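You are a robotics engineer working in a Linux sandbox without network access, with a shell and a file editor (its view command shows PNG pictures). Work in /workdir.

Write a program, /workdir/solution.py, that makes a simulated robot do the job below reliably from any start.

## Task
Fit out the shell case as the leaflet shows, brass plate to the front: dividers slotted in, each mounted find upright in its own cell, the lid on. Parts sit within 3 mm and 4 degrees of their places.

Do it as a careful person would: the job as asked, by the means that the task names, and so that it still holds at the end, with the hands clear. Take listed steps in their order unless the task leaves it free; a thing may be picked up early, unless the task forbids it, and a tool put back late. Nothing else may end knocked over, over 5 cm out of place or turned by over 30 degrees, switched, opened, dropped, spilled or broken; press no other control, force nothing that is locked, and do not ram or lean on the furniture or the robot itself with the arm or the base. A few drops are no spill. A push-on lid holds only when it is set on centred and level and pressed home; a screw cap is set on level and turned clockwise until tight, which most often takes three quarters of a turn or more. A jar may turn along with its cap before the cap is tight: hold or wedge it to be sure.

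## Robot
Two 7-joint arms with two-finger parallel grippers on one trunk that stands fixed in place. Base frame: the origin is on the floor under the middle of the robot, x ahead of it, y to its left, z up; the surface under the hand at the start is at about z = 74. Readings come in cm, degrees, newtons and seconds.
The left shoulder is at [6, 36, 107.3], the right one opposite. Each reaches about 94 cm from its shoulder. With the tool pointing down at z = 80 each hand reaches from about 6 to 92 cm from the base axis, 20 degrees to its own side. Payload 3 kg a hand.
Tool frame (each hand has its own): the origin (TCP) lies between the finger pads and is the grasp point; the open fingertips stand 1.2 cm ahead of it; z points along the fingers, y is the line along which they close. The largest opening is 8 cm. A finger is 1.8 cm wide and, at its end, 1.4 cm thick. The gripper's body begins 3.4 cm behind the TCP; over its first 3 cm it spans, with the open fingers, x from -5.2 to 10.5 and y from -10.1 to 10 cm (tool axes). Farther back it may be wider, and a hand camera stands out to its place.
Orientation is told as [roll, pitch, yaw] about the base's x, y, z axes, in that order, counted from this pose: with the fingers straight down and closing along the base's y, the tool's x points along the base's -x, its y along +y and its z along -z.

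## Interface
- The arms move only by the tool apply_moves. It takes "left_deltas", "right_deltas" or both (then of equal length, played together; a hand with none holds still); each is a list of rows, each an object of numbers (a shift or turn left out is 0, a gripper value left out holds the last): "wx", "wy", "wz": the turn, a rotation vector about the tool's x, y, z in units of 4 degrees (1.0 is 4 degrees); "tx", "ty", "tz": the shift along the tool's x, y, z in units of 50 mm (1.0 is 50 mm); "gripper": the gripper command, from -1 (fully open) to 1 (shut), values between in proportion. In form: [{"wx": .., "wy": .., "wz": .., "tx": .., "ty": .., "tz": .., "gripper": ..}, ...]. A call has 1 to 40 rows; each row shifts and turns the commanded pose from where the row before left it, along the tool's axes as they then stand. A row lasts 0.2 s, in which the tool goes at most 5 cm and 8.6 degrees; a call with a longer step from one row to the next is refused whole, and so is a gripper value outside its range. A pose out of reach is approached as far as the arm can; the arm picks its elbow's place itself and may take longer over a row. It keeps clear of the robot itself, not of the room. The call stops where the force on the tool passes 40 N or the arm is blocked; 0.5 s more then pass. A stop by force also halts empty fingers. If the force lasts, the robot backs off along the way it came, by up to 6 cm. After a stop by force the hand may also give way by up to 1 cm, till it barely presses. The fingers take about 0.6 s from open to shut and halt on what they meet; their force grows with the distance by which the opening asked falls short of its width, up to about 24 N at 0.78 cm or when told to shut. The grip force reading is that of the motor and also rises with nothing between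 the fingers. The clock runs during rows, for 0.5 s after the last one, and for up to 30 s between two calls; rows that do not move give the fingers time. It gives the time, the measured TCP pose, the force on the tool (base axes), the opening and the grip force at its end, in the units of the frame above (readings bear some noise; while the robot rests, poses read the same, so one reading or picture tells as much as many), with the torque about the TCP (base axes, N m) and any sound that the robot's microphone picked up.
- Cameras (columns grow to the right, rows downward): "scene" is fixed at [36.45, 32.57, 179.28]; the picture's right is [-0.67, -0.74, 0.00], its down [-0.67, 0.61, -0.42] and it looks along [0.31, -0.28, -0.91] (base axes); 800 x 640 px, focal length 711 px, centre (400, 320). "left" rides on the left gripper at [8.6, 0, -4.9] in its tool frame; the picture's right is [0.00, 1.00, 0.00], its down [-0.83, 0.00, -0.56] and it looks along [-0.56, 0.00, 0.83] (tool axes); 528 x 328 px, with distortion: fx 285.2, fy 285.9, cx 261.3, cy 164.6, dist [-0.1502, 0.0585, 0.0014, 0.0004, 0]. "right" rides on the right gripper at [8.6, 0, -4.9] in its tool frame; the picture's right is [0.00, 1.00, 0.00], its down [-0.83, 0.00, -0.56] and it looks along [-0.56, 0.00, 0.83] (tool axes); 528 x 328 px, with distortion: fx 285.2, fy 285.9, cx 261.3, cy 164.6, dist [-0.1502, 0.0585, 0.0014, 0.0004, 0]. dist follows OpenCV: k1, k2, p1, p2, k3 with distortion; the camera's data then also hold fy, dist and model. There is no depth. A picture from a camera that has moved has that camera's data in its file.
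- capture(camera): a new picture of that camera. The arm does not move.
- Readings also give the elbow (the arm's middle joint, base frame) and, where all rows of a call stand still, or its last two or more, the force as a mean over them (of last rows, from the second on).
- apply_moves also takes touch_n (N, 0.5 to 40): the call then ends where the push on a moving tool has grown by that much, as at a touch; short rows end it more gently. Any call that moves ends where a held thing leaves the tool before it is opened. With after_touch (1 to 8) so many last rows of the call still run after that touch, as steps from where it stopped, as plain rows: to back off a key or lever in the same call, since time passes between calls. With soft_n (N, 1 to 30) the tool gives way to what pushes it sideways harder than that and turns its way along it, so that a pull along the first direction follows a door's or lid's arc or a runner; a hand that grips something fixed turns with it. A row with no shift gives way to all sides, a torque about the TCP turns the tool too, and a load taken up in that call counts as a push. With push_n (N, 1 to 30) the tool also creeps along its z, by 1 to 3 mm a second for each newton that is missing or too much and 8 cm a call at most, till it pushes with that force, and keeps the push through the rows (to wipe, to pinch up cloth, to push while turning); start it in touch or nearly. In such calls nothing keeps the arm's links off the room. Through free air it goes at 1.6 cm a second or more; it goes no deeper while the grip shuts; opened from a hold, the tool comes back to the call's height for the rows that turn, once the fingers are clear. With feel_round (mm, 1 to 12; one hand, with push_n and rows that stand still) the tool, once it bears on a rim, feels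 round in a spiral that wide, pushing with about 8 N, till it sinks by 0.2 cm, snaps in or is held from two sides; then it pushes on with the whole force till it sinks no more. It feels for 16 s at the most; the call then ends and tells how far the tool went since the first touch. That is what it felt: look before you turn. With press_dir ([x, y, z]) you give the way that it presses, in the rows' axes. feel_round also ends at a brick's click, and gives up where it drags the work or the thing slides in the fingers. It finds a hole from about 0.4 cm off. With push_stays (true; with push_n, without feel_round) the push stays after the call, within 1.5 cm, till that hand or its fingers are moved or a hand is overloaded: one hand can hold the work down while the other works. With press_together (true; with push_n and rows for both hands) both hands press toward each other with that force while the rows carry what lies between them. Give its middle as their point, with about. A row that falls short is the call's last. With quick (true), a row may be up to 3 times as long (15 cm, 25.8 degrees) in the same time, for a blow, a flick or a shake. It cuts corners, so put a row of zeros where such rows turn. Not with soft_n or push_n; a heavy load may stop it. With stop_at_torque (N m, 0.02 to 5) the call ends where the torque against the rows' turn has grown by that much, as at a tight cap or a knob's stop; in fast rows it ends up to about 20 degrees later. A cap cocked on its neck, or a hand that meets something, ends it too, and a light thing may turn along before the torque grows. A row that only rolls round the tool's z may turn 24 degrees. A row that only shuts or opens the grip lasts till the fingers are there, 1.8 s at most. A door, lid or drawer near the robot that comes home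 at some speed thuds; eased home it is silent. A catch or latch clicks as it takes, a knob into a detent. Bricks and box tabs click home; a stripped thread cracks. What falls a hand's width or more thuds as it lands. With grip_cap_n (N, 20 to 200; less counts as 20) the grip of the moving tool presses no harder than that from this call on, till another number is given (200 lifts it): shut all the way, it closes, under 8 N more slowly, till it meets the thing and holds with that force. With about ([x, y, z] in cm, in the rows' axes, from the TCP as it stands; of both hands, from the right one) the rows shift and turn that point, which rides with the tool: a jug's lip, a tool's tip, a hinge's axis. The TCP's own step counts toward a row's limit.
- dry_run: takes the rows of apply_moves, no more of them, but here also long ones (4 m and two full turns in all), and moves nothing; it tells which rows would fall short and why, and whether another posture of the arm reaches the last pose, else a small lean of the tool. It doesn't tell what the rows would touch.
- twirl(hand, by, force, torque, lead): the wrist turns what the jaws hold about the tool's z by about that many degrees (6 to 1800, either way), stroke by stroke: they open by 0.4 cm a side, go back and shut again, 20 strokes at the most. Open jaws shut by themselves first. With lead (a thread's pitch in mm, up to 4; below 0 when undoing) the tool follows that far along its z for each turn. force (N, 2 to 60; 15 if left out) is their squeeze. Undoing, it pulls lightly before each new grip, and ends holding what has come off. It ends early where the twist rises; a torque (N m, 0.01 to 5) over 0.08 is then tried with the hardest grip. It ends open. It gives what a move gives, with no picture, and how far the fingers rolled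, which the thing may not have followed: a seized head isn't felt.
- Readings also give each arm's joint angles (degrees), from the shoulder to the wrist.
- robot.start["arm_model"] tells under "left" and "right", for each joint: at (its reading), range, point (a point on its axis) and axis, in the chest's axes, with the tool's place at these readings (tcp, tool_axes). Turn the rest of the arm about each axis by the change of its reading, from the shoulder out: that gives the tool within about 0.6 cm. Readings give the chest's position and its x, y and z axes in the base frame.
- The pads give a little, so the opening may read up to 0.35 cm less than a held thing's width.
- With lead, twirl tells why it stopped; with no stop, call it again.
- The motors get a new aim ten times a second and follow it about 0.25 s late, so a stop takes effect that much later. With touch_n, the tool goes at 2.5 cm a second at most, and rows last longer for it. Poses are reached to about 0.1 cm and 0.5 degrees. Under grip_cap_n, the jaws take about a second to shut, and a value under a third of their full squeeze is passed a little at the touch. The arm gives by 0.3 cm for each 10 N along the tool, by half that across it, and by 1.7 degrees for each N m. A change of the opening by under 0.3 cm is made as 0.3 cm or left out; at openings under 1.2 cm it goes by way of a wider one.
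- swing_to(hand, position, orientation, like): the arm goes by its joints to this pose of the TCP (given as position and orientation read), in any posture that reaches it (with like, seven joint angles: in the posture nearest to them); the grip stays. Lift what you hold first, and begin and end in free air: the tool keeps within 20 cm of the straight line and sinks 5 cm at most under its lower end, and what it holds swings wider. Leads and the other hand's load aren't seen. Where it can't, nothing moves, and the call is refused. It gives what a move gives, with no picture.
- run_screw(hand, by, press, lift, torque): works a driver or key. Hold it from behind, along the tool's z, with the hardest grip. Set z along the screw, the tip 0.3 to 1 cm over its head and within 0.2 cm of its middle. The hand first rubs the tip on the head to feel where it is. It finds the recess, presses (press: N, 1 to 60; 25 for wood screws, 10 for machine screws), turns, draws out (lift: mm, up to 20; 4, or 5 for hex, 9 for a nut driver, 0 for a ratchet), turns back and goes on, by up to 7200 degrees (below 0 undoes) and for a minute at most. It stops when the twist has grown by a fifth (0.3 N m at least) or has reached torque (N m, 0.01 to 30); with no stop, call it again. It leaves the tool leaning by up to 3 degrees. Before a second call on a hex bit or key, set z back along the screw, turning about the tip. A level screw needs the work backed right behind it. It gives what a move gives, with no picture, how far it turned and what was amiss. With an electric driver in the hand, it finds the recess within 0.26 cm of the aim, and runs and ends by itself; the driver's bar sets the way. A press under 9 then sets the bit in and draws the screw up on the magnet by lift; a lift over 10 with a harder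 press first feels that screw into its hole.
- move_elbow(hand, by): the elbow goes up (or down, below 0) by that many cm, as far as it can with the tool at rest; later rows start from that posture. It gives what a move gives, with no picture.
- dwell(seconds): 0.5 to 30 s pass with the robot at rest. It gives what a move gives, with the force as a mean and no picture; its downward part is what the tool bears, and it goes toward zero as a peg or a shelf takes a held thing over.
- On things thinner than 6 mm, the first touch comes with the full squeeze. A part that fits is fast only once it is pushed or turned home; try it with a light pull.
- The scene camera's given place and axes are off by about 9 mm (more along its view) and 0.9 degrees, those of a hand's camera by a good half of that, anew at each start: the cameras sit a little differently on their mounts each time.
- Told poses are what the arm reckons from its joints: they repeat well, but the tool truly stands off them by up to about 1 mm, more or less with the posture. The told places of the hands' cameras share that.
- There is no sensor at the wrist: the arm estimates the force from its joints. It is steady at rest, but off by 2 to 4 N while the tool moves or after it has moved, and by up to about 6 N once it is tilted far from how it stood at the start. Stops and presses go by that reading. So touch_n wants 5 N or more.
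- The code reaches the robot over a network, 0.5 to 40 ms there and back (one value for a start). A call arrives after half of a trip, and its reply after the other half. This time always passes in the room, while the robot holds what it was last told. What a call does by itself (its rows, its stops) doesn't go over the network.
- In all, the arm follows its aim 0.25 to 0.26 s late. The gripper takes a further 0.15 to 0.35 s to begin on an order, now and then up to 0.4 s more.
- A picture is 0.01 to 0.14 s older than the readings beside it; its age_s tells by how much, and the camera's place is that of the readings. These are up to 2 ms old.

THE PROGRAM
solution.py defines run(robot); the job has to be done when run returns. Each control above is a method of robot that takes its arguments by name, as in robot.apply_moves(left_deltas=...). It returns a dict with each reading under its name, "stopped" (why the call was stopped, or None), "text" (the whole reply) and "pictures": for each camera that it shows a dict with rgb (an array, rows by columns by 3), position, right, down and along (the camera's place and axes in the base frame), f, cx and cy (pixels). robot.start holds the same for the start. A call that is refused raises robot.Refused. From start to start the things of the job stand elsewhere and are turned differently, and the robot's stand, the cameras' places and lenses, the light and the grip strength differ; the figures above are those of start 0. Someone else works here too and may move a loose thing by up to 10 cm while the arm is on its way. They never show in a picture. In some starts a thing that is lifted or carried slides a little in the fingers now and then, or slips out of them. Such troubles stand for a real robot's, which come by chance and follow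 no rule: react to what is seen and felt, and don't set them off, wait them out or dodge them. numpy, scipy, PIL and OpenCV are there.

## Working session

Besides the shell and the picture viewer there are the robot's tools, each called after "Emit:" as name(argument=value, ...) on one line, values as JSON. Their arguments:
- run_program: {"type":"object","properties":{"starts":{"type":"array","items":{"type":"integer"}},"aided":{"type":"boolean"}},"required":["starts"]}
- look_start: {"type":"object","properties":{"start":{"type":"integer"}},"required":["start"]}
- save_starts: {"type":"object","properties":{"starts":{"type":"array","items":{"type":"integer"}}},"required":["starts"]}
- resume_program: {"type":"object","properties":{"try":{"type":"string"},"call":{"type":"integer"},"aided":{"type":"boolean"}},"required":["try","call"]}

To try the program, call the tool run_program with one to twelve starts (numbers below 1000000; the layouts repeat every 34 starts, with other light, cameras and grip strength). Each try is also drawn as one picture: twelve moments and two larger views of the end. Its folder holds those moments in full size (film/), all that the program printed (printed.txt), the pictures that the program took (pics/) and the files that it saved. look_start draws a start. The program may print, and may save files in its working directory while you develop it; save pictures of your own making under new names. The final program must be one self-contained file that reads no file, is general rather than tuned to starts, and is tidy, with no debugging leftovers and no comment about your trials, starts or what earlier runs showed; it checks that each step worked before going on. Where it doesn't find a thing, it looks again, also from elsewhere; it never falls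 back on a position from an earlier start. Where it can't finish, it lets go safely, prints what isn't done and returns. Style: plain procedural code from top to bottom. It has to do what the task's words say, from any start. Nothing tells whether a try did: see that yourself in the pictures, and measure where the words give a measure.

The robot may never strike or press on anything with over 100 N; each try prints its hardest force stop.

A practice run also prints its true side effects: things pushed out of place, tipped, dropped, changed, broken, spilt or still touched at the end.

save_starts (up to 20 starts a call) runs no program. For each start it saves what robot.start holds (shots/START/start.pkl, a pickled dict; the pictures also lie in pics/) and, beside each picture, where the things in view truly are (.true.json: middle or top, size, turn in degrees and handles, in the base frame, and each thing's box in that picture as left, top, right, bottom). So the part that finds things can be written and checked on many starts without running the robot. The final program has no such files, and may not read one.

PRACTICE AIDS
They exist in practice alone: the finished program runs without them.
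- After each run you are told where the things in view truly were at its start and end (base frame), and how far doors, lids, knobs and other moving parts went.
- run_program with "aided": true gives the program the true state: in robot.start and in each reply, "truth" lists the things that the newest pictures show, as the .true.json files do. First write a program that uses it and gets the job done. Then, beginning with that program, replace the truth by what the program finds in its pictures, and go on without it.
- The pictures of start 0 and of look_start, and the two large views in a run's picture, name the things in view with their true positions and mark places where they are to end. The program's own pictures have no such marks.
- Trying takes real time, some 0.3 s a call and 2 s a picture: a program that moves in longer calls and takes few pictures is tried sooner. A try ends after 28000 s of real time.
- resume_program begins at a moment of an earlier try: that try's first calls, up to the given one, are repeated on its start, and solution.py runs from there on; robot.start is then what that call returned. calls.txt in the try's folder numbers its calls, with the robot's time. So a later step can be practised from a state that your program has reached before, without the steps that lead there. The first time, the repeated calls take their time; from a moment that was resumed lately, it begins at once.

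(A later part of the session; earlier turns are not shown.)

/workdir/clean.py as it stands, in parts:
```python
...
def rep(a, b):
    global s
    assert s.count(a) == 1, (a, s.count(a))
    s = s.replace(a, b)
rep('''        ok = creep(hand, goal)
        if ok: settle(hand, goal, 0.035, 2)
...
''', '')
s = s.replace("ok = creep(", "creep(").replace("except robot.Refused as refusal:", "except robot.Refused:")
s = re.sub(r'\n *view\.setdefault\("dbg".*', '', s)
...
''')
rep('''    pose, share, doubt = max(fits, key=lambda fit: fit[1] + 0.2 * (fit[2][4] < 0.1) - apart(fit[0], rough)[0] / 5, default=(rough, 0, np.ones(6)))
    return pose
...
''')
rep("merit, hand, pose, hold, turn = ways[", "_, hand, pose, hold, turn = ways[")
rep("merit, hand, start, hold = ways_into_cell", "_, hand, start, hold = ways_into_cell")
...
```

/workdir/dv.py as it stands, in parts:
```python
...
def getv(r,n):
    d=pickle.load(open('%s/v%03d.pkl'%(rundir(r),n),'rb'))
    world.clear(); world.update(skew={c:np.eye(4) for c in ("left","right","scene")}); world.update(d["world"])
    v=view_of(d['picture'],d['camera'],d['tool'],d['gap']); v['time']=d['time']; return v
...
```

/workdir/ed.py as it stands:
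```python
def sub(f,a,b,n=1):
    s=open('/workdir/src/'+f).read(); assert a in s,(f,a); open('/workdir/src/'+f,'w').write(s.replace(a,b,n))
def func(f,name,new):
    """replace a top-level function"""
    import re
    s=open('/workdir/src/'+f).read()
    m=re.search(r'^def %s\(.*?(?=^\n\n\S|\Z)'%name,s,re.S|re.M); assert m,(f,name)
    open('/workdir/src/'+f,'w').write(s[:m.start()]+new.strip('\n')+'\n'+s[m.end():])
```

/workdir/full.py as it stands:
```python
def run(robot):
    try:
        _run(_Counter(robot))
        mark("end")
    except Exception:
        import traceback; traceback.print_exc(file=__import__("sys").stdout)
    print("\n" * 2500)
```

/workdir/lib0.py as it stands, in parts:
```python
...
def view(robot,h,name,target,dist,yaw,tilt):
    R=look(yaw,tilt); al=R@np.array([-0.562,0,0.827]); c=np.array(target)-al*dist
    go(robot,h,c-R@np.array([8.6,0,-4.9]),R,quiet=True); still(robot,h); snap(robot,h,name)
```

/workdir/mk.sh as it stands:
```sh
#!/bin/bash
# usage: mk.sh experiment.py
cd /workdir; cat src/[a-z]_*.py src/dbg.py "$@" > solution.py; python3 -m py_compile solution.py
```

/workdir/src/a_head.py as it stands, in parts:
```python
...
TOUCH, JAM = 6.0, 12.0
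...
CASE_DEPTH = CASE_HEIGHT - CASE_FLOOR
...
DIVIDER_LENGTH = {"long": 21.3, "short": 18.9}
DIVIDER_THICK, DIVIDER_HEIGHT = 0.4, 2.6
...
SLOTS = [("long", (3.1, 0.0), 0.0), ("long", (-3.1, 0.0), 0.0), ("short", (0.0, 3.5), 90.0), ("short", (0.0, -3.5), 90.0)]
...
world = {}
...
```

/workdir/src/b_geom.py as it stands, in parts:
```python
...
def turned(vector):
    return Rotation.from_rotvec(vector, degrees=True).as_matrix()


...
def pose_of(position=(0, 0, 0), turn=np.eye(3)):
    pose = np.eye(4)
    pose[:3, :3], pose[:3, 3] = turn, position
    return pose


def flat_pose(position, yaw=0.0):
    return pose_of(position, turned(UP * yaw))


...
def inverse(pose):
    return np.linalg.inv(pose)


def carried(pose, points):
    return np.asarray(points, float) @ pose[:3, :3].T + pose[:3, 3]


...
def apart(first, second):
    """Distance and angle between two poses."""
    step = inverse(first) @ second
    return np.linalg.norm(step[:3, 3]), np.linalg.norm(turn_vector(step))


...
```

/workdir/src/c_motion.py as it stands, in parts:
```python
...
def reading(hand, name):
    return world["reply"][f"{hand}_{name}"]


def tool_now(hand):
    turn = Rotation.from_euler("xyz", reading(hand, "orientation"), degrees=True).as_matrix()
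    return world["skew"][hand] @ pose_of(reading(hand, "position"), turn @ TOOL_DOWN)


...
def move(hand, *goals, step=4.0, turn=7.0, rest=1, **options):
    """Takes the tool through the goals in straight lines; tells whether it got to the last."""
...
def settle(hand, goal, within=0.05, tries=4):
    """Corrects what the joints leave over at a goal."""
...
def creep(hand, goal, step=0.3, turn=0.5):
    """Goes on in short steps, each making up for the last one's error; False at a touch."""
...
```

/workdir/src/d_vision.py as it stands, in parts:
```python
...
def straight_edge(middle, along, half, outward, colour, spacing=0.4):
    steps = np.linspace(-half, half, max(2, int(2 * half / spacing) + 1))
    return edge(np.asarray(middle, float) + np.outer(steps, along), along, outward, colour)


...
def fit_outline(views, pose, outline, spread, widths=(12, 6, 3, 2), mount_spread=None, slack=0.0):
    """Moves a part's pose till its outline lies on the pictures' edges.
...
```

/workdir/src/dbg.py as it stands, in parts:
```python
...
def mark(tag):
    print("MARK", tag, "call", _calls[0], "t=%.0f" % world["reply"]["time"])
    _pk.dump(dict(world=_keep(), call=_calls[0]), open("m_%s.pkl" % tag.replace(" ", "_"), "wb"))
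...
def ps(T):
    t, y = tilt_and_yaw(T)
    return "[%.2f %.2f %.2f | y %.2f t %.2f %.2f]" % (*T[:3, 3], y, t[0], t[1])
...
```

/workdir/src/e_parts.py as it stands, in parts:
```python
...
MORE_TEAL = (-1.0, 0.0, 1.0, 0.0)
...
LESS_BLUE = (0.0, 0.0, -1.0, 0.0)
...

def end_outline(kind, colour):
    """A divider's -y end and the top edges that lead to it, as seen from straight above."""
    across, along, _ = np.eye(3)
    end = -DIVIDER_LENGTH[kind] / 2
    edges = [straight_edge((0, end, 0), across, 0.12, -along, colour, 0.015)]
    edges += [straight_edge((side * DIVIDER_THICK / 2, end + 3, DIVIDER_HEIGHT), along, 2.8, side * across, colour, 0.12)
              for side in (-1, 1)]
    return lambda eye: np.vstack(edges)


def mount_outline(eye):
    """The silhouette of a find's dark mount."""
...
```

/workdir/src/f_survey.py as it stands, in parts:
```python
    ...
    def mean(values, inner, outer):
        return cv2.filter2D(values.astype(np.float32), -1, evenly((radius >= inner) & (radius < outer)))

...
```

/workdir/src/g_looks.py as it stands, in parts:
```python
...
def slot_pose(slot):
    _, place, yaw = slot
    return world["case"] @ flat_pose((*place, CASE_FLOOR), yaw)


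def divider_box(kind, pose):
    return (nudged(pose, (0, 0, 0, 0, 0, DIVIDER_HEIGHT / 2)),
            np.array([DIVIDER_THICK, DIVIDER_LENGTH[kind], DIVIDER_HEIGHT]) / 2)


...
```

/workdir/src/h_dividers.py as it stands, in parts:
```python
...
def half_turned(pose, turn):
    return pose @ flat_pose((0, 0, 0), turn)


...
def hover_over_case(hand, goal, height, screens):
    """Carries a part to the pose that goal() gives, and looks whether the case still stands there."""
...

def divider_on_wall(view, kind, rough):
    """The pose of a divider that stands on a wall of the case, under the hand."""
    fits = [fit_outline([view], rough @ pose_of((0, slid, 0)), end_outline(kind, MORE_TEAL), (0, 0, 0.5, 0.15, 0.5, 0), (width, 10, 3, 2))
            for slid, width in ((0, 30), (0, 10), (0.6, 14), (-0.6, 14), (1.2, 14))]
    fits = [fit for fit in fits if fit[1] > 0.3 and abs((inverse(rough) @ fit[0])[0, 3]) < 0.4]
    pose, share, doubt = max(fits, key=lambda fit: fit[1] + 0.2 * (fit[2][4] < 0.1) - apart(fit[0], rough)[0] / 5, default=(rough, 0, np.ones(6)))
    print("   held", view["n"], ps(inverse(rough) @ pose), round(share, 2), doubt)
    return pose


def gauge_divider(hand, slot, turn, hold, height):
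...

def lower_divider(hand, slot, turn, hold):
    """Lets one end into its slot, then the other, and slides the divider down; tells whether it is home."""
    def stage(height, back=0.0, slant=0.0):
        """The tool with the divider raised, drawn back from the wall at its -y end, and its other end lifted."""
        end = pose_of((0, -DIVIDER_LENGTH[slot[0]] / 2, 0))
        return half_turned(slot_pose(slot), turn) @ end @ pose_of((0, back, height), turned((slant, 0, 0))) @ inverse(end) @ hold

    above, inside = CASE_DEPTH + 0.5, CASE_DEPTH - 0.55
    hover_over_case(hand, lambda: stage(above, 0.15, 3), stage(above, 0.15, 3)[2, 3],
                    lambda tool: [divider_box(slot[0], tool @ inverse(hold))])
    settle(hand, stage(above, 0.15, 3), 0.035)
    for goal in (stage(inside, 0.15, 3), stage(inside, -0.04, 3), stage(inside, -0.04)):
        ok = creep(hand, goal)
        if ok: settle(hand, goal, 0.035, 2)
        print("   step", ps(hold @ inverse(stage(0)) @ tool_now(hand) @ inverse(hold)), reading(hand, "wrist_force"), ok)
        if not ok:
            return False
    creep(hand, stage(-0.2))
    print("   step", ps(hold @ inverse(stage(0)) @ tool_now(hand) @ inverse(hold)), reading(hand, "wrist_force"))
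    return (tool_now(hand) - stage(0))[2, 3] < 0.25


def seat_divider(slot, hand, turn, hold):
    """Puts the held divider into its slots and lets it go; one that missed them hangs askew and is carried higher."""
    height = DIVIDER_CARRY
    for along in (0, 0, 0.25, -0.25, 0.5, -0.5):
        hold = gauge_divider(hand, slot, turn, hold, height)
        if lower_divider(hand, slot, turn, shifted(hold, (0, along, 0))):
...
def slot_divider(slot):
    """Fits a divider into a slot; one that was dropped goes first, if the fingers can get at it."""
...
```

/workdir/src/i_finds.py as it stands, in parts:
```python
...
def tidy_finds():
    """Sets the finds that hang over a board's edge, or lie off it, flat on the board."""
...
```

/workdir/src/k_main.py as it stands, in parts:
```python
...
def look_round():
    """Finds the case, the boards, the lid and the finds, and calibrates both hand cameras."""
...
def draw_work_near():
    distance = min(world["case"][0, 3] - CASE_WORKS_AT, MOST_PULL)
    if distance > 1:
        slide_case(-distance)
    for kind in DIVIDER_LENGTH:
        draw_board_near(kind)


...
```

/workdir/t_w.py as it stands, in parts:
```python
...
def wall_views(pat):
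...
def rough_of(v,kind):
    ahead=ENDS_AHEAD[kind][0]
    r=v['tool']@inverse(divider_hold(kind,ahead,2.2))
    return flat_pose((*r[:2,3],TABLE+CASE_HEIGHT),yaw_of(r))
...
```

View /workdir/v/a.png

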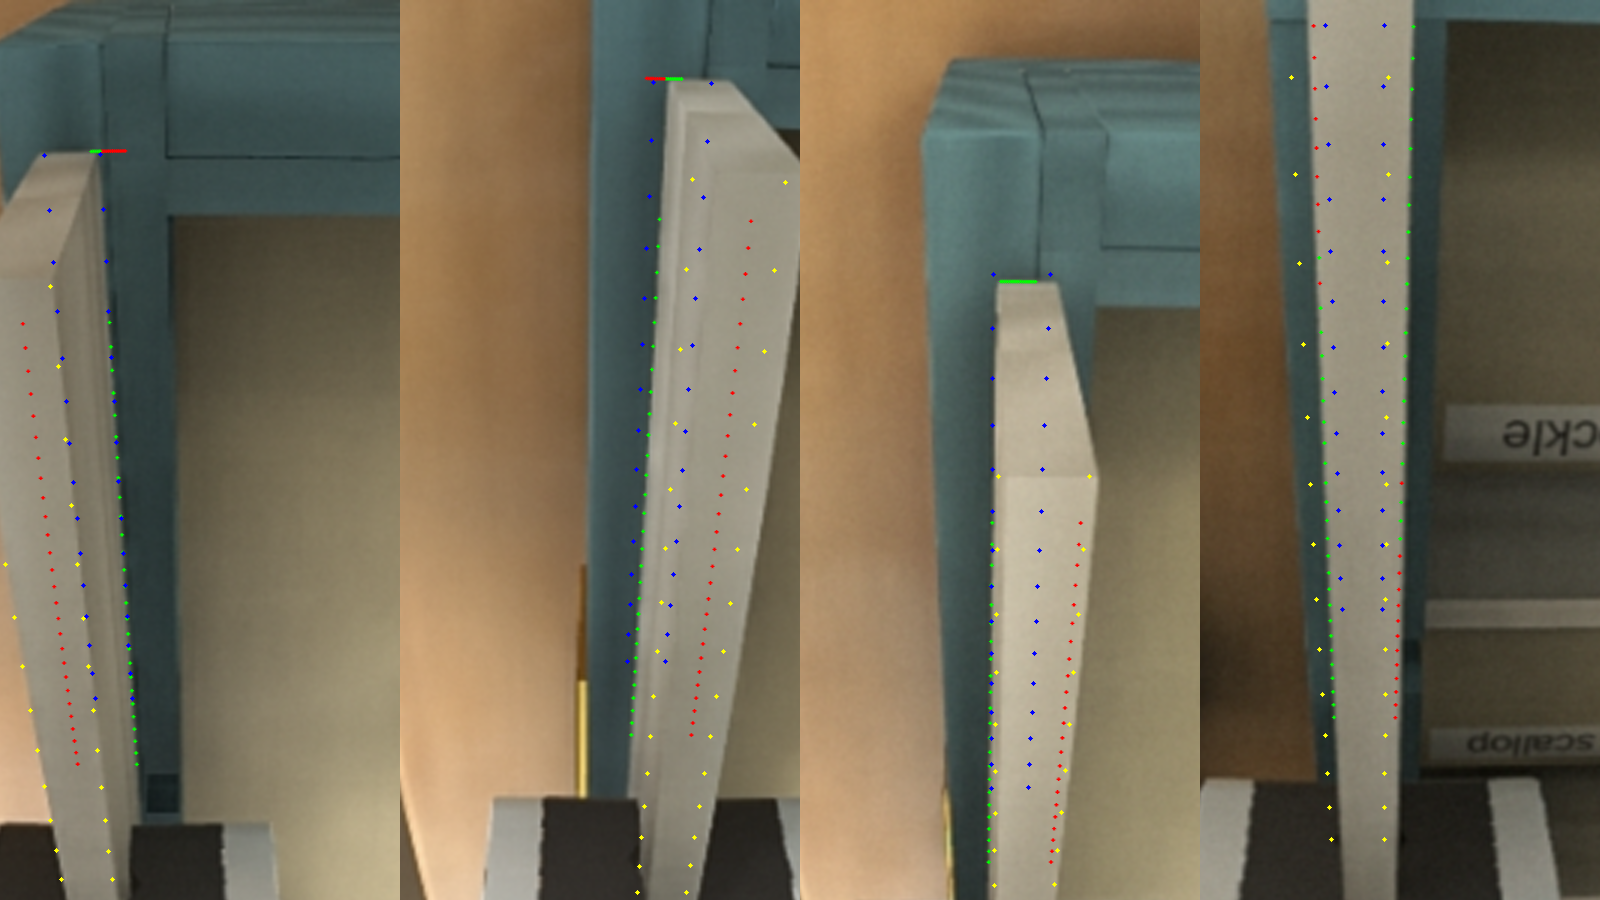

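```bash
cd /workdir && cat > t_w2.py <<'EOF'
from t_w import *
import io,contextlib
def new_outline(kind, colour):
    across, along, _ = np.eye(3)
    end = -DIVIDER_LENGTH[kind] / 2
    def outline(eye):
        edges = [straight_edge((0, end, 0), across, 0.12, -along, colour, 0.015)]
        for side in (-1, 1):
            height = 0 if side * eye[0] > DIVIDER_THICK / 2 else DIVIDER_HEIGHT
            edges.append(straight_edge((side * DIVIDER_THICK / 2, end + 3, height), along, 2.8, side * across, LESS_BLUE, 0.12))
        return np.vstack(edges)
    return outline
def fit(view,kind,rough,outline):
    fits = [fit_outline([view], rough @ pose_of((0, slid, 0)), outline(kind, MORE_TEAL), (0, 0, 0.5, 0.15, 0.5, 0), (width, 10, 3, 2))
            for slid, width in ((0, 30), (0, 10), (0.6, 14), (-0.6, 14), (1.2, 14))]
    fits = [fit for fit in fits if fit[1] > 0.3 and abs((inverse(rough) @ fit[0])[0, 3]) < 0.4]
    return max(fits, key=lambda fit: fit[1] + 0.2 * (fit[2][4] < 0.1) - apart(fit[0], rough)[0] / 5, default=(rough, 0, np.ones(6)))
if __name__=='__main__':
  A=[]
  for r,n,kind,l in wall_views('runs/042_*')+wall_views('runs/05[02]_*'):
    v=getv(r,n)
    t=inverse(world['case'])@v['tool']
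    rough=rough_of(v,kind); eye=carried(inverse(rough),v['pose'][:3,3])
    row=[]
    for o in (end_outline,new_outline):
        p,s,d=fit(v,kind,rough,o); e=inverse(rough)@p
        # lateral offset at the seen end and at the other end
        L=DIVIDER_LENGTH[kind]/2
        row+=[carried(e,np.array([0,-L,0]))[0],carried(e,np.array([0,L,0]))[0],e[1,3],s,d[4]]
    A.append([eye[0]]+row)
    print(r[9:],n,kind[0],'%5.2f'%eye[0],np.array(row[:4]),np.array(row[5:]))
  A=np.array(A); print(np.sqrt((A**2).mean(0)))
EOF
python3 t_w2.py
```

```text
start10 28 l -0.01 [-0.01 -0.02 -0.62  0.65] [ 0.   -0.05 -0.62  0.94  0.01]
start10 34 l  0.04 [ 0.05 -0.01 -0.65  0.93] [ 0.04  0.02 -0.65  1.    0.01]
start10 40 s  0.41 [ 0.09  0.09 -0.09  0.6 ] [ 0.02  0.05 -0.09  1.    0.01]
start10 46 s  0.31 [ 0.04  0.06 -0.09  0.6 ] [-0.03  0.07 -0.09  1.    0.01]
start11 33 l -0.41 [-0.14 -0.18 -0.5   0.61] [-0.09 -0.13 -0.5   1.    0.01]
start11 39 l -0.39 [-0.12 -0.15 -0.64  0.6 ] [-0.06 -0.11 -0.64  1.    0.  ]
start11 45 s  0.43 [0.13 0.14 0.08 0.6 ] [0.04 0.13 0.08 1.   0.01]
start11 51 s  0.39 [0.09 0.12 0.11 0.6 ] [0.   0.07 0.11 1.   0.01]
start12 31 l -0.10 [-0.06 -0.05 -0.64  0.96] [-0.05 -0.02 -0.64  1.    0.01]
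start12 37 l -0.03 [-0.02  0.06 -0.68  1.  ] [-0.02  0.01 -0.68  1.    0.01]
start12 43 s  0.18 [0.02 0.05 0.   1.  ] [0.02 0.   0.   1.   0.5 ]
start12 49 s  0.16 [-0.01  0.    0.    0.55] [-0.02 -0.03  0.    1.    0.5 ]
start13 30 l -0.10 [ 0.01 -0.03 -0.59  0.6 ] [ 0.02 -0.04 -0.59  0.95  0.  ]
start13 36 l -0.05 [ 0.05  0.04 -0.62  1.  ] [ 0.05  0.03 -0.62  1.    0.01]
start13 42 s  0.34 [ 0.07  0.09 -0.11  0.6 ] [ 0.03 -0.   -0.11  1.    0.01]
start13 61 s  0.38 [ 0.11  0.02 -0.05  0.6 ] [ 0.11  0.1  -0.05  1.    0.01]
start14 29 l  0.00 [-0.04 -0.   -0.66  1.  ] [-0.03 -0.02 -0.66  1.    0.01]
start14 35 l -0.00 [-0.03 -0.05 -0.64  1.  ] [-0.03 -0.03 -0.64  1.    0.01]
start14 41 s -0.23 [-0.04 -0.1  -0.05  0.95] [-0.03 -0.13 -0.05  1.    0.01]
start14 47 s -0.23 [-0.06 -0.   -0.02  0.99] [-0.05 -0.04 -0.02  1.    0.01]
start5 27 l -0.51 [-0.08 -0.11 -0.59  0.58] [ 0.05 -0.   -0.59  0.97  0.01]
start5 33 l -0.47 [ 0.03  0.02 -0.67  0.6 ] [ 0.04 -0.05 -0.67  1.    0.01]
start5 39 s  0.43 [ 0.1   0.13 -0.01  0.6 ] [-0.01  0.16 -0.01  0.99  0.01]
start5 45 s  0.26 [-0.06 -0.02 -0.01  0.58] [-0.16 -0.04 -0.01  1.    0.01]
start6 27 l -0.56 [-0.1  -0.06 -0.6   0.57] [ 0.05  0.03 -0.6   0.89  0.01]
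start6 35 l -0.59 [-0.1  -0.09 -0.78  0.57] [ 0.04  0.01 -0.78  1.    0.01]
start6 41 s  0.09 [ 0.03  0.04 -0.13  0.88] [ 0.04  0.01 -0.13  1.    0.01]
start6 47 s  0.07 [ 0.05  0.06 -0.08  0.67] [ 0.04  0.02 -0.08  1.    0.01]
start7 25 l  0.37 [ 0.1   0.1  -0.63  0.6 ] [ 0.03  0.09 -0.63  1.    0.  ]
start7 31 l  0.35 [ 0.07  0.08 -0.71  0.6 ] [-0.    0.04 -0.71  1.    0.  ]
start7 37 s -0.41 [-0.09 -0.11 -0.08  0.6 ] [-0.01 -0.09 -0.08  0.99  0.01]
start7 43 s -0.35 [-0.06 -0.09 -0.17  0.59] [ 0.01 -0.05 -0.17  1.    0.01]
start8 33 l  0.57 [ 0.26  0.2  -0.6   0.6 ] [ 0.18  0.2  -0.6   1.    0.01]
start8 39 l  0.54 [ 0.22  0.14 -0.6   0.6 ] [ 0.13  0.13 -0.61  1.    0.01]
start8 45 s  0.11 [-0.05 -0.03 -0.22  0.76] [-0.05 -0.04 -0.23  1.    0.01]
start8 51 s  0.14 [-0.04 -0.03 -0.14  1.  ] [-0.04 -0.05 -0.14  1.    0.01]
start9 29 l  0.04 [-0.04  0.02 -0.6   0.79] [-0.03 -0.04 -0.6   1.    0.5 ]
start9 37 l  0.08 [-0.01  0.02 -0.6   0.96] [-0.01 -0.02 -0.6   1.    0.5 ]
start9 47 s -0.02 [-0.06 -0.14 -0.08  0.96] [-0.07 -0.07 -0.08  1.    0.01]
start9 53 s -0.00 [-0.08 -0.01 -0.01  0.73] [-0.06 -0.05 -0.01  1.    0.01]
start41 25 l -0.09 [-0.1  -0.07  0.06  1.  ] [-0.1  -0.08  0.06  1.    0.01]
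start41 37 l -0.01 [-0.03 -0.02 -0.07  1.  ] [-0.03 -0.02 -0.07  1.    0.01]
start41 45 s -0.01 [-0.06 -0.06  0.05  0.93] [-0.06 -0.04  0.05  1.    0.  ]
start41 61 s -0.00 [-0.04 -0.04  0.07  1.  ] [-0.04 -0.02  0.07  1.    0.  ]
start46 25 l -0.02 [-0.01 -0.02 -0.04  0.99] [-0.02  0.01 -0.04  1.    0.01]
start46 37 l -0.02 [-0.01 -0.01 -0.04  1.  ] [-0.01  0.02 -0.04  1.    0.01]
start46 45 s  0.53 [ 0.09  0.07 -0.09  0.58] [-0.06  0.04 -0.1   1.    0.01]
start46 57 s  0.53 [-0.05 -0.03 -0.02  0.6 ] [-0.05  0.05 -0.02  1.    0.01]
start49 25 l  0.27 [-0.03  0.08 -0.09  0.61] [-0.14  0.07 -0.09  0.88  0.  ]
start49 37 l  0.30 [-0.01  0.08 -0.07  0.59] [-0.13  0.03 -0.07  1.    0.  ]
start49 45 s -0.38 [-0.01 -0.02 -0.02  0.6 ] [-0.02 -0.05 -0.02  1.    0.01]
start49 57 s -0.32 [-0.06 -0.06 -0.05  0.6 ] [ 0.04 -0.17 -0.05  0.69  0.01]
start100 28 l  0.26 [0.02 0.13 0.05 0.63] [-0.04  0.16  0.05  1.    0.01]
start100 36 l  0.25 [0.02 0.14 0.03 0.63] [-0.05  0.19  0.03  1.    0.01]
start100 44 s -0.15 [-0.1   0.05  0.    0.68] [-0.09 -0.02  0.    0.97  0.5 ]
start100 52 s -0.18 [-0.11 -0.    0.    0.69] [-0.12 -0.04  0.    1.    0.5 ]
start103 29 l  0.61 [ 0.12  0.1  -0.01  0.51] [-0.13  0.01 -0.01  1.    0.  ]
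start103 41 l  0.64 [ 0.13  0.12 -0.03  0.49] [-0.11 -0.02 -0.03  1.    0.  ]
start104 25 l -0.54 [-0.03 -0.07  0.07  0.62] [-0.01  0.    0.07  0.98  0.01]
start104 33 l -0.59 [-0.19 -0.16 -0.    0.61] [-0.07 -0.1  -0.    1.    0.01]
start104 41 s -0.36 [-0.12 -0.14 -0.07  0.6 ] [-0.08 -0.12 -0.07  0.96  0.01]
start104 49 s -0.30 [-0.06  0.08 -0.06  0.6 ] [-0.02 -0.06 -0.06  1.    0.01]
start106 31 l -0.07 [-0.03  0.02  0.08  0.92] [-0.04  0.    0.08  1.    0.01]
start106 39 l -0.01 [-0.01  0.04  0.02  0.88] [0.   0.02 0.01 1.   0.01]
start106 47 s  0.21 [0.04 0.01 0.06 1.  ] [0.04 0.03 0.06 1.   0.01]
start106 55 s  0.17 [-0.03  0.01 -0.06  1.  ] [-0.03 -0.01 -0.06  1.    0.01]
start108 27 l -0.81 [-0.25 -0.26 -0.02  0.45] [-0.   -0.   -0.02  0.88  0.01]
[0.34 0.09 0.09 0.35 0.76 0.15 0.06 0.07 0.35 0.99 0.15]
```

```bash
cd /workdir && cat > /tmp/p3.py <<'EOF'
from ed import *
func('e_parts.py','end_outline','''def end_outline(kind, colour):
    """The silhouette of a divider toward its -y end, as seen from above that end."""
    across, along, _ = np.eye(3)
    end, half = -DIVIDER_LENGTH[kind] / 2, DIVIDER_THICK / 2

    def outline(eye):
        sides = [straight_edge((side * half, end + 3, 0 if side * eye[0] > half else DIVIDER_HEIGHT),
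                               along, 2.8, side * across, LESS_BLUE, 0.12) for side in (-1, 1)]
        return np.vstack([straight_edge((0, end, 0), across, 0.12, -along, colour, 0.015), *sides])
    return outline
''')
func('h_dividers.py','divider_on_wall','''def divider_on_wall(view, kind, rough):
    """The pose of a divider that stands on a wall of the case, under the hand."""
    outline, spread = end_outline(kind, MORE_TEAL), (0, 0, 0.5, 0.15, 0.5, 0)
    fits = [fit_outline([view], rough @ pose_of((0, slid, 0)), outline, spread, (width, 10, 3, 2))
            for slid, width in ((0, 30), (0, 10), (0.6, 14), (-0.6, 14), (1.2, 14))]
    fits = [fit for fit in fits if fit[1] > 0.5 and abs((inverse(rough) @ fit[0])[0, 3]) < 0.3]
    fit = max(fits, key=lambda fit: fit[1] + 0.2 * (fit[2][4] < 0.1) - apart(fit[0], rough)[0] / 5, default=[rough])
    print("   held", view["n"], ps(inverse(rough) @ fit[0]), fit[1:])
    return fit[0]
''')
func('h_dividers.py','lower_divider','''def lower_divider(hand, slot, turn, hold):
    """Lets one end into its slot, then the other, and slides the divider down; tells whether it is home."""
    def stage(height, back=0.0, slant=0.0, aside=0.0, swing=0.0):
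        """The tool with the divider's -y end raised, drawn back and set aside, and its other end lifted and swung."""
        end = pose_of((0, -DIVIDER_LENGTH[slot[0]] / 2, 0))
        moved = pose_of((aside, back, height), turned((slant, 0, swing)))
        return half_turned(slot_pose(slot), turn) @ end @ moved @ inverse(end) @ hold

    def sway(middle, *goals):
        """Rubs an end that rests on the wall to and fro, so that it drops into its slot."""
        slack = world["aim"][hand] @ inverse(middle)
        move(hand, *[slack @ goal for goal in goals], step=0.1, turn=0.4, touch_n=JAM)

    above, inside = stage(CASE_DEPTH + 0.5, 0.15, 3), CASE_DEPTH - 0.55
    hover_over_case(hand, lambda: stage(CASE_DEPTH + 0.5, 0.15, 3), above[2, 3],
                    lambda tool: [divider_box(slot[0], tool @ inverse(hold))])
    settle(hand, stage(CASE_DEPTH + 0.5, 0.15, 3), 0.035)
    creep(hand, stage(inside + 0.2, 0.15, 3)); print("   step A", ps(hold @ inverse(stage(0)) @ tool_now(hand) @ inverse(hold)), reading(hand, "wrist_force"))
    sway(stage(inside + 0.2, 0.15, 3), *[stage(inside + 0.2, 0.15, 3, aside) for aside in (0.25, -0.25, 0)])
    creep(hand, stage(inside, 0.15, 3)); print("   step A2", ps(hold @ inverse(stage(0)) @ tool_now(hand) @ inverse(hold)), reading(hand, "wrist_force"))
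    sway(stage(inside, 0.15, 3), stage(inside, -0.2, 3)); print("   step B", ps(hold @ inverse(stage(0)) @ tool_now(hand) @ inverse(hold)), reading(hand, "wrist_force"))
    creep(hand, stage(inside, -0.1)); print("   step C", ps(hold @ inverse(stage(0)) @ tool_now(hand) @ inverse(hold)), reading(hand, "wrist_force"))
    sway(stage(inside, -0.1), *[stage(inside, -0.1, swing=swing) for swing in (1, -1, 0)])
    creep(hand, stage(-0.2, -0.05))
    print("   step D", ps(hold @ inverse(stage(0)) @ tool_now(hand) @ inverse(hold)), reading(hand, "wrist_force"))
    return (tool_now(hand) - stage(0))[2, 3] < 0.25
''')
s=open('clean.py').read()
a=s.index("rep('''        ok = creep(hand, goal)"); b=s.index('s = s.replace("ok = creep("')
s=s[:a]+s[b:]
a=s.index("rep('''    pose, share, doubt = max(fits"); b=s.index('rep("merit, hand, pose')
s=s[:a]+s[b:]
open('clean.py','w').write(s)
EOF
PYTHONPATH=. python3 /tmp/p3.py && python3 clean.py /tmp/c.py && cat > e27.py <<'EOF'
_lower = lower_divider; _first = set(); _rng = np.random.default_rng(int(__import__("time").time()))
def lower_divider(hand, slot, turn, hold):
    if slot not in _first:
        _first.add(slot); e = _rng.choice([-1, 1], 3) * (0.18, 0.15, 0.3)
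        hold = flat_pose((e[0], e[1], 0), e[2]) @ hold; print("   biased", e)
    return _lower(hand, slot, turn, hold)
def do_job():
    look_round(); mark("looked")
    tidy_finds()
    draw_work_near(); mark("drawn")
    for slot in SLOTS:
        slot_divider(slot)
    mark("slotted")
def put_work_back(): pass
EOF
./mk.sh e27.py full.py; grep -h "CELL purple\|T mounted purple\|measure purple\|relay\|MARK\|Stopped" runs/052_start104/printed.txt | cut -c1-150 | head -30
```

```text
unused: [] twice: set()
unused local grid_outline {'eye'}
undefined: set()
["origin is the middle of its underside; the case's x axis poi", 'print(f"The {name} may sit a little off its place.")', 'print(f"Stopped: {trouble}. Not fitted: {\', \'.join(undone())']
2105 lines; long: 7
MARK looked call 36 t=55
MARK tidied call 36 t=55
MARK drawn call 78 t=145
MARK slotted call 363 t=526
   measure purple scallop 76 [57.01 -15.17 74.79 | y 177.53 t 0.00 0.00] 0.88 off -6.8
      T mounted purple scallop [64.8, 8.0, 80.2] 1.0 0
   CELL purple scallop 79 [-0.36 1.09 -0.02 | y -0.76 t 0.00 0.00] score 0.87 share 0.80
      T mounted purple scallop [64.6, 8.9, 76.2] -1.0 0
   CELL purple scallop 80 [0.10 0.25 -0.03 | y -1.18 t 0.00 0.00] score 0.85 share 0.84
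      T mounted purple scallop [65.1, 8.1, 76.2] -1.0 0
   CELL purple scallop 81 [-0.01 -0.17 -0.00 | y -1.50 t 0.00 0.00] score 0.90 share 0.34
      T mounted purple scallop [64.9, 7.7, 76.2] -1.0 0
   measure purple scallop 84 [64.88 7.76 75.19 | y -0.94 t 0.00 0.00] 0.69 off 8.2
   measure purple scallop 98 [64.87 7.75 75.20 | y -0.54 t 0.00 0.00] 0.76 off 8.2
relay pink scallop right [60.73 -19.92 74.80 | y 164.33 t 0.00 0.00]
   measure purple scallop 109 [64.91 7.77 75.19 | y -1.16 t 0.00 0.00] 0.83 off 8.2
relay purple scallop left [65.16 -2.90 74.80 | y -1.16 t 0.00 0.00]
   measure purple scallop 111 [64.93 7.78 75.16 | y -0.56 t 0.00 0.00] 0.84 off 8.2
relay purple scallop left [65.16 -2.90 74.80 | y -0.56 t 0.00 0.00]
   measure purple scallop 113 [64.97 7.78 75.16 | y -1.52 t 0.00 0.00] 0.76 off 8.2
relay purple scallop left [65.16 -2.90 74.80 | y -1.52 t 0.00 0.00]
   measure purple scallop 115 [64.91 7.75 75.17 | y -1.27 t 0.00 0.00] 0.83 off 8.2
relay purple scallop left [65.16 -2.90 74.80 | y -1.27 t 0.00 0.00]
   measure purple scallop 117 [64.94 7.73 75.17 | y -0.97 t 0.00 0.00] 0.8 off 8.1
relay purple scallop left [65.16 -2.90 74.80 | y -0.97 t 0.00 0.00]
   measure purple scallop 119 [64.92 7.73 75.18 | y -0.75 t 0.00 0.00] 0.76 off 8.1
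relay purple scallop left [65.16 -2.90 74.80 | y -0.75 t 0.00 0.00]
   measure purple scallop 121 [64.93 7.78 75.18 | y -1.04 t 0.00 0.00] 0.72 off 8.2
relay purple scallop left [65.16 -2.90 74.80 | y -1.04 t 0.00 0.00]
   measure purple scallop 123 [64.91 7.74 75.18 | y -0.83 t 0.00 0.00] 0.81 off 8.1
```

Emit:
run_program(starts=[100,103,108,104], aided=true)

```text
start 100: the program ran to its end; ended at 746 s after 471 calls; force stops 0; side effects: none; picture: runs/053_start100/film.png
truly, at the start (base frame, cm): long divider middle [86.1, 38.6, 76.1], turned -88.0 degrees; short divider middle [87.0, -18.5, 76.1], turned -91.0 degrees; long divider middle [90.9, 38.8, 76.1], turned -88.0 degrees; short divider middle [91.8, -18.5, 76.1], turned -91.0 degrees; mounted pink scallop middle [72.6, -26.1, 75.8], turned -91.0 degrees; mounted green sea glass middle [61.5, -12.2, 75.6], turned -99.0 degrees; mounted white sand dollar middle [81.4, -17.6, 75.7], turned 104.0 degrees; mounted brown cockle middle [59.5, -28.8, 75.7], turned -66.0 degrees; mounted orange starfish middle [79.7, -6.6, 75.8], turned 110.0 degrees; mounted purple scallop middle [66.7, -29.9, 75.8], turned -18.0 degrees; mounted blue sea glass middle [81.6, -26.7, 75.6], turned -16.0 degrees; mounted beige whelk middle [72.8, -10.5, 76.1], turned -45.0 degrees; mounted yellow cockle middle [72.7, -18.3, 75.9], turned -114.0 degrees; glazed case lid middle [71.1, 38.1, 76.5], turned -88.0 degrees; mounted shell board middle [77.2, -18.4, 74.8], turned -91.0 degrees
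truly, at the end (base frame, cm): long divider middle [72.4, 9.8, 76.5], turned -90.0 degrees; short divider middle [69.3, 13.3, 76.5], turned 180.0 degrees; long divider middle [66.2, 9.8, 76.5], turned -90.0 degrees; short divider middle [69.3, 6.3, 76.5], turned 179.0 degrees; mounted pink scallop middle [64.0, -26.0, 75.8], turned -90.0 degrees; mounted green sea glass middle [52.8, -12.0, 75.6], turned -99.0 degrees; mounted white sand dollar middle [72.7, -17.5, 75.7], turned 104.0 degrees; mounted brown cockle middle [58.0, -7.5, 75.9], turned -65.0 degrees; mounted orange starfish middle [71.1, -6.5, 75.8], turned 109.0 degrees; mounted purple scallop middle [58.0, -29.7, 75.8], turned -18.0 degrees; mounted blue sea glass middle [73.0, -26.6, 75.6], turned -16.0 degrees; mounted beige whelk middle [64.2, -10.4, 76.1], turned -45.0 degrees; mounted yellow cockle middle [64.0, -18.2, 75.9], turned -114.0 degrees; glazed case lid middle [64.7, 38.0, 76.5], turned -89.0 degrees; case lid board middle [69.8, 38.2, 74.8], turned -89.0 degrees; mounted shell board middle [68.4, -18.2, 74.8], turned -91.0 degrees

start 103: the program ran to its end; ended at 772 s after 501 calls; force stops 0; side effects: none; picture: runs/053_start103/film.png
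truly, at the start (base frame, cm): long divider middle [85.4, 34.3, 76.1], turned -86.0 degrees; short divider middle [86.7, -25.4, 76.1], turned -93.0 degrees; long divider middle [90.2, 34.6, 76.1], turned -86.0 degrees; short divider middle [91.5, -25.7, 76.1], turned -93.0 degrees; mounted pink scallop middle [72.0, -32.4, 75.8], turned -93.0 degrees; mounted green sea glass middle [60.5, -15.1, 75.6], turned -147.0 degrees; mounted white sand dollar middle [79.9, -25.1, 75.7], turned -93.0 degrees; mounted brown cockle middle [65.0, -35.3, 75.9], turned -61.0 degrees; mounted orange starfish middle [79.3, -19.5, 75.8], turned -95.0 degrees; mounted purple scallop middle [68.1, -19.6, 75.8], turned -37.0 degrees; mounted blue sea glass middle [79.5, -32.9, 75.6], turned -70.0 degrees; mounted beige whelk middle [72.5, -13.4, 76.1], turned 100.0 degrees; mounted yellow cockle middle [74.2, -26.7, 75.9], turned 80.0 degrees; glazed case lid middle [70.5, 33.3, 76.5], turned -86.0 degrees; shell case middle [78.8, 4.5, 76.3], turned -90.0 degrees; mounted shell board middle [76.9, -24.9, 74.8], turned -93.0 degrees
truly, at the end (base frame, cm): long divider middle [72.3, 6.0, 76.5], turned -88.0 degrees; short divider middle [69.1, 9.4, 76.5], turned -178.0 degrees; long divider middle [66.1, 5.8, 76.5], turned -88.0 degrees; short divider middle [69.3, 2.4, 76.5], turned -178.0 degrees; mounted pink scallop middle [64.8, -32.0, 75.8], turned -93.0 degrees; mounted green sea glass middle [55.8, -14.7, 75.6], turned -147.0 degrees; mounted white sand dollar middle [72.7, -24.6, 75.7], turned -93.0 degrees; mounted brown cockle middle [57.8, -34.9, 75.9], turned -61.0 degrees; mounted orange starfish middle [72.1, -19.1, 75.8], turned -95.0 degrees; mounted purple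 scallop middle [60.9, -19.2, 75.8], turned -38.0 degrees; mounted blue sea glass middle [72.3, -32.4, 75.6], turned -70.0 degrees; mounted beige whelk middle [65.4, -12.9, 76.1], turned 100.0 degrees; mounted yellow cockle middle [67.0, -26.2, 75.9], turned 80.0 degrees; glazed case lid middle [65.2, 33.0, 76.5], turned -87.0 degrees; case lid board middle [70.4, 33.3, 74.8], turned -87.0 degrees; mounted shell board middle [69.7, -24.5, 74.8], turned -93.0 degrees

start 108: the program ran to its end; ended at 735 s after 489 calls; force stops 0; side effects: none; picture: runs/053_start108/film.png
truly, at the start (base frame, cm): long divider middle [81.2, 34.8, 76.1], turned -91.0 degrees; short divider middle [82.6, -23.5, 76.1], turned -90.0 degrees; long divider middle [86.0, 34.7, 76.1], turned -91.0 degrees; short divider middle [87.4, -23.5, 76.1], turned -90.0 degrees; mounted pink scallop middle [68.3, -31.3, 75.8], turned -90.0 degrees; mounted green sea glass middle [61.1, -18.4, 75.6], turned -39.0 degrees; mounted white sand dollar middle [77.4, -23.5, 75.7], turned -67.0 degrees; mounted brown cockle middle [56.3, -36.2, 75.9], turned -136.0 degrees; mounted orange starfish middle [75.5, -14.0, 75.8], turned -38.0 degrees; mounted purple scallop middle [57.2, -25.2, 75.8], turned -91.0 degrees; mounted blue sea glass middle [75.8, -31.3, 75.6], turned -67.0 degrees; mounted beige whelk middle [68.3, -15.7, 76.1], turned -44.0 degrees; mounted yellow cockle middle [68.3, -23.5, 75.9], turned -113.0 degrees; glazed case lid middle [66.2, 35.1, 76.5], turned -91.0 degrees; mounted shell board middle [72.8, -23.5, 74.8], turned -90.0 degrees; shell case middle [73.8, 4.5, 76.3], turned -90.0 degrees
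truly, at the end (base frame, cm): long divider middle [67.9, 6.3, 76.5], turned -90.0 degrees; short divider middle [79.0, -23.5, 76.1], turned -90.0 degrees; long divider middle [84.4, 35.3, 76.1], turned -91.0 degrees; short divider middle [83.8, -23.5, 76.1], turned -90.0 degrees; mounted pink scallop middle [64.7, -31.3, 75.8], turned -90.0 degrees; mounted green sea glass middle [57.5, -18.4, 75.6], turned -39.0 degrees; mounted white sand dollar middle [73.8, -23.5, 75.7], turned -67.0 degrees; mounted brown cockle middle [54.6, -13.0, 75.9], turned -136.0 degrees; mounted orange starfish middle [71.9, -14.0, 75.8], turned -38.0 degrees; mounted purple scallop middle [53.6, -25.2, 75.8], turned -91.0 degrees; mounted blue sea glass middle [72.2, -31.3, 75.6], turned -67.0 degrees; mounted beige whelk middle [64.7, -15.7, 76.1], turned -44.0 degrees; mounted yellow cockle middle [64.7, -23.5, 75.9], turned -113.0 degrees; glazed case lid middle [64.7, 35.1, 76.5], turned -91.0 degrees; case lid board middle [69.8, 35.0, 74.8], turned -91.0 degrees; mounted shell board middle [69.2, -23.5, 74.8], turned -90.0 degrees

start 104: the program ran to its end; ended at 594 s after 381 calls; force stops 0; side effects: none; picture: runs/053_start104/film.png
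truly, at the start (base frame, cm): long divider middle [81.0, 44.9, 76.1], turned -85.0 degrees; short divider middle [82.6, -13.5, 76.1], turned -90.0 degrees; long divider middle [85.8, 45.3, 76.1], turned -85.0 degrees; short divider middle [87.4, -13.5, 76.1], turned -90.0 degrees; mounted pink scallop middle [68.2, -22.2, 75.8], turned 44.0 degrees; mounted green sea glass middle [58.2, -4.3, 75.6], turned 62.0 degrees; mounted white sand dollar middle [76.2, -10.3, 75.7], turned -2.0 degrees; mounted brown cockle middle [58.7, -24.1, 75.9], turned -7.0 degrees; mounted orange starfish middle [76.4, -2.6, 75.8], turned 5.0 degrees; mounted purple scallop middle [62.4, -15.2, 75.8], turned 87.0 degrees; mounted blue sea glass middle [75.8, -21.3, 75.6], turned -67.0 degrees; mounted beige whelk middle [68.3, -5.7, 76.1], turned -44.0 degrees; mounted yellow cockle middle [68.3, -13.5, 75.9], turned -113.0 degrees; glazed case lid middle [66.1, 43.5, 76.5], turned -85.0 degrees; mounted shell board middle [72.8, -13.5, 74.8], turned -90.0 degrees; shell case middle [73.8, 14.5, 76.3], turned -90.0 degrees
truly, at the end (base frame, cm): long divider middle [67.8, 14.3, 76.5], turned -90.0 degrees; short divider middle [64.7, 17.8, 76.5], turned -180.0 degrees; long divider middle [61.6, 14.2, 76.5], turned -90.0 degrees; short divider middle [64.7, 10.7, 76.5], turned -180.0 degrees; mounted pink scallop middle [62.9, -22.2, 75.8], turned 44.0 degrees; mounted green sea glass middle [52.9, -4.3, 75.6], turned 62.0 degrees; mounted white sand dollar middle [70.9, -10.3, 75.7], turned -2.0 degrees; mounted brown cockle middle [53.4, -24.1, 75.9], turned -7.0 degrees; mounted orange starfish middle [71.1, -2.6, 75.8], turned 5.0 degrees; mounted purple scallop middle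 [57.1, -15.2, 75.8], turned 87.0 degrees; mounted blue sea glass middle [70.5, -21.3, 75.6], turned -67.0 degrees; mounted beige whelk middle [63.0, -5.7, 76.1], turned -44.0 degrees; mounted yellow cockle middle [63.0, -13.5, 75.9], turned -113.0 degrees; glazed case lid middle [64.2, 43.4, 76.5], turned -85.0 degrees; case lid board middle [69.4, 43.8, 74.8], turned -85.0 degrees; shell case middle [64.7, 14.3, 76.3], turned -90.0 degrees
```

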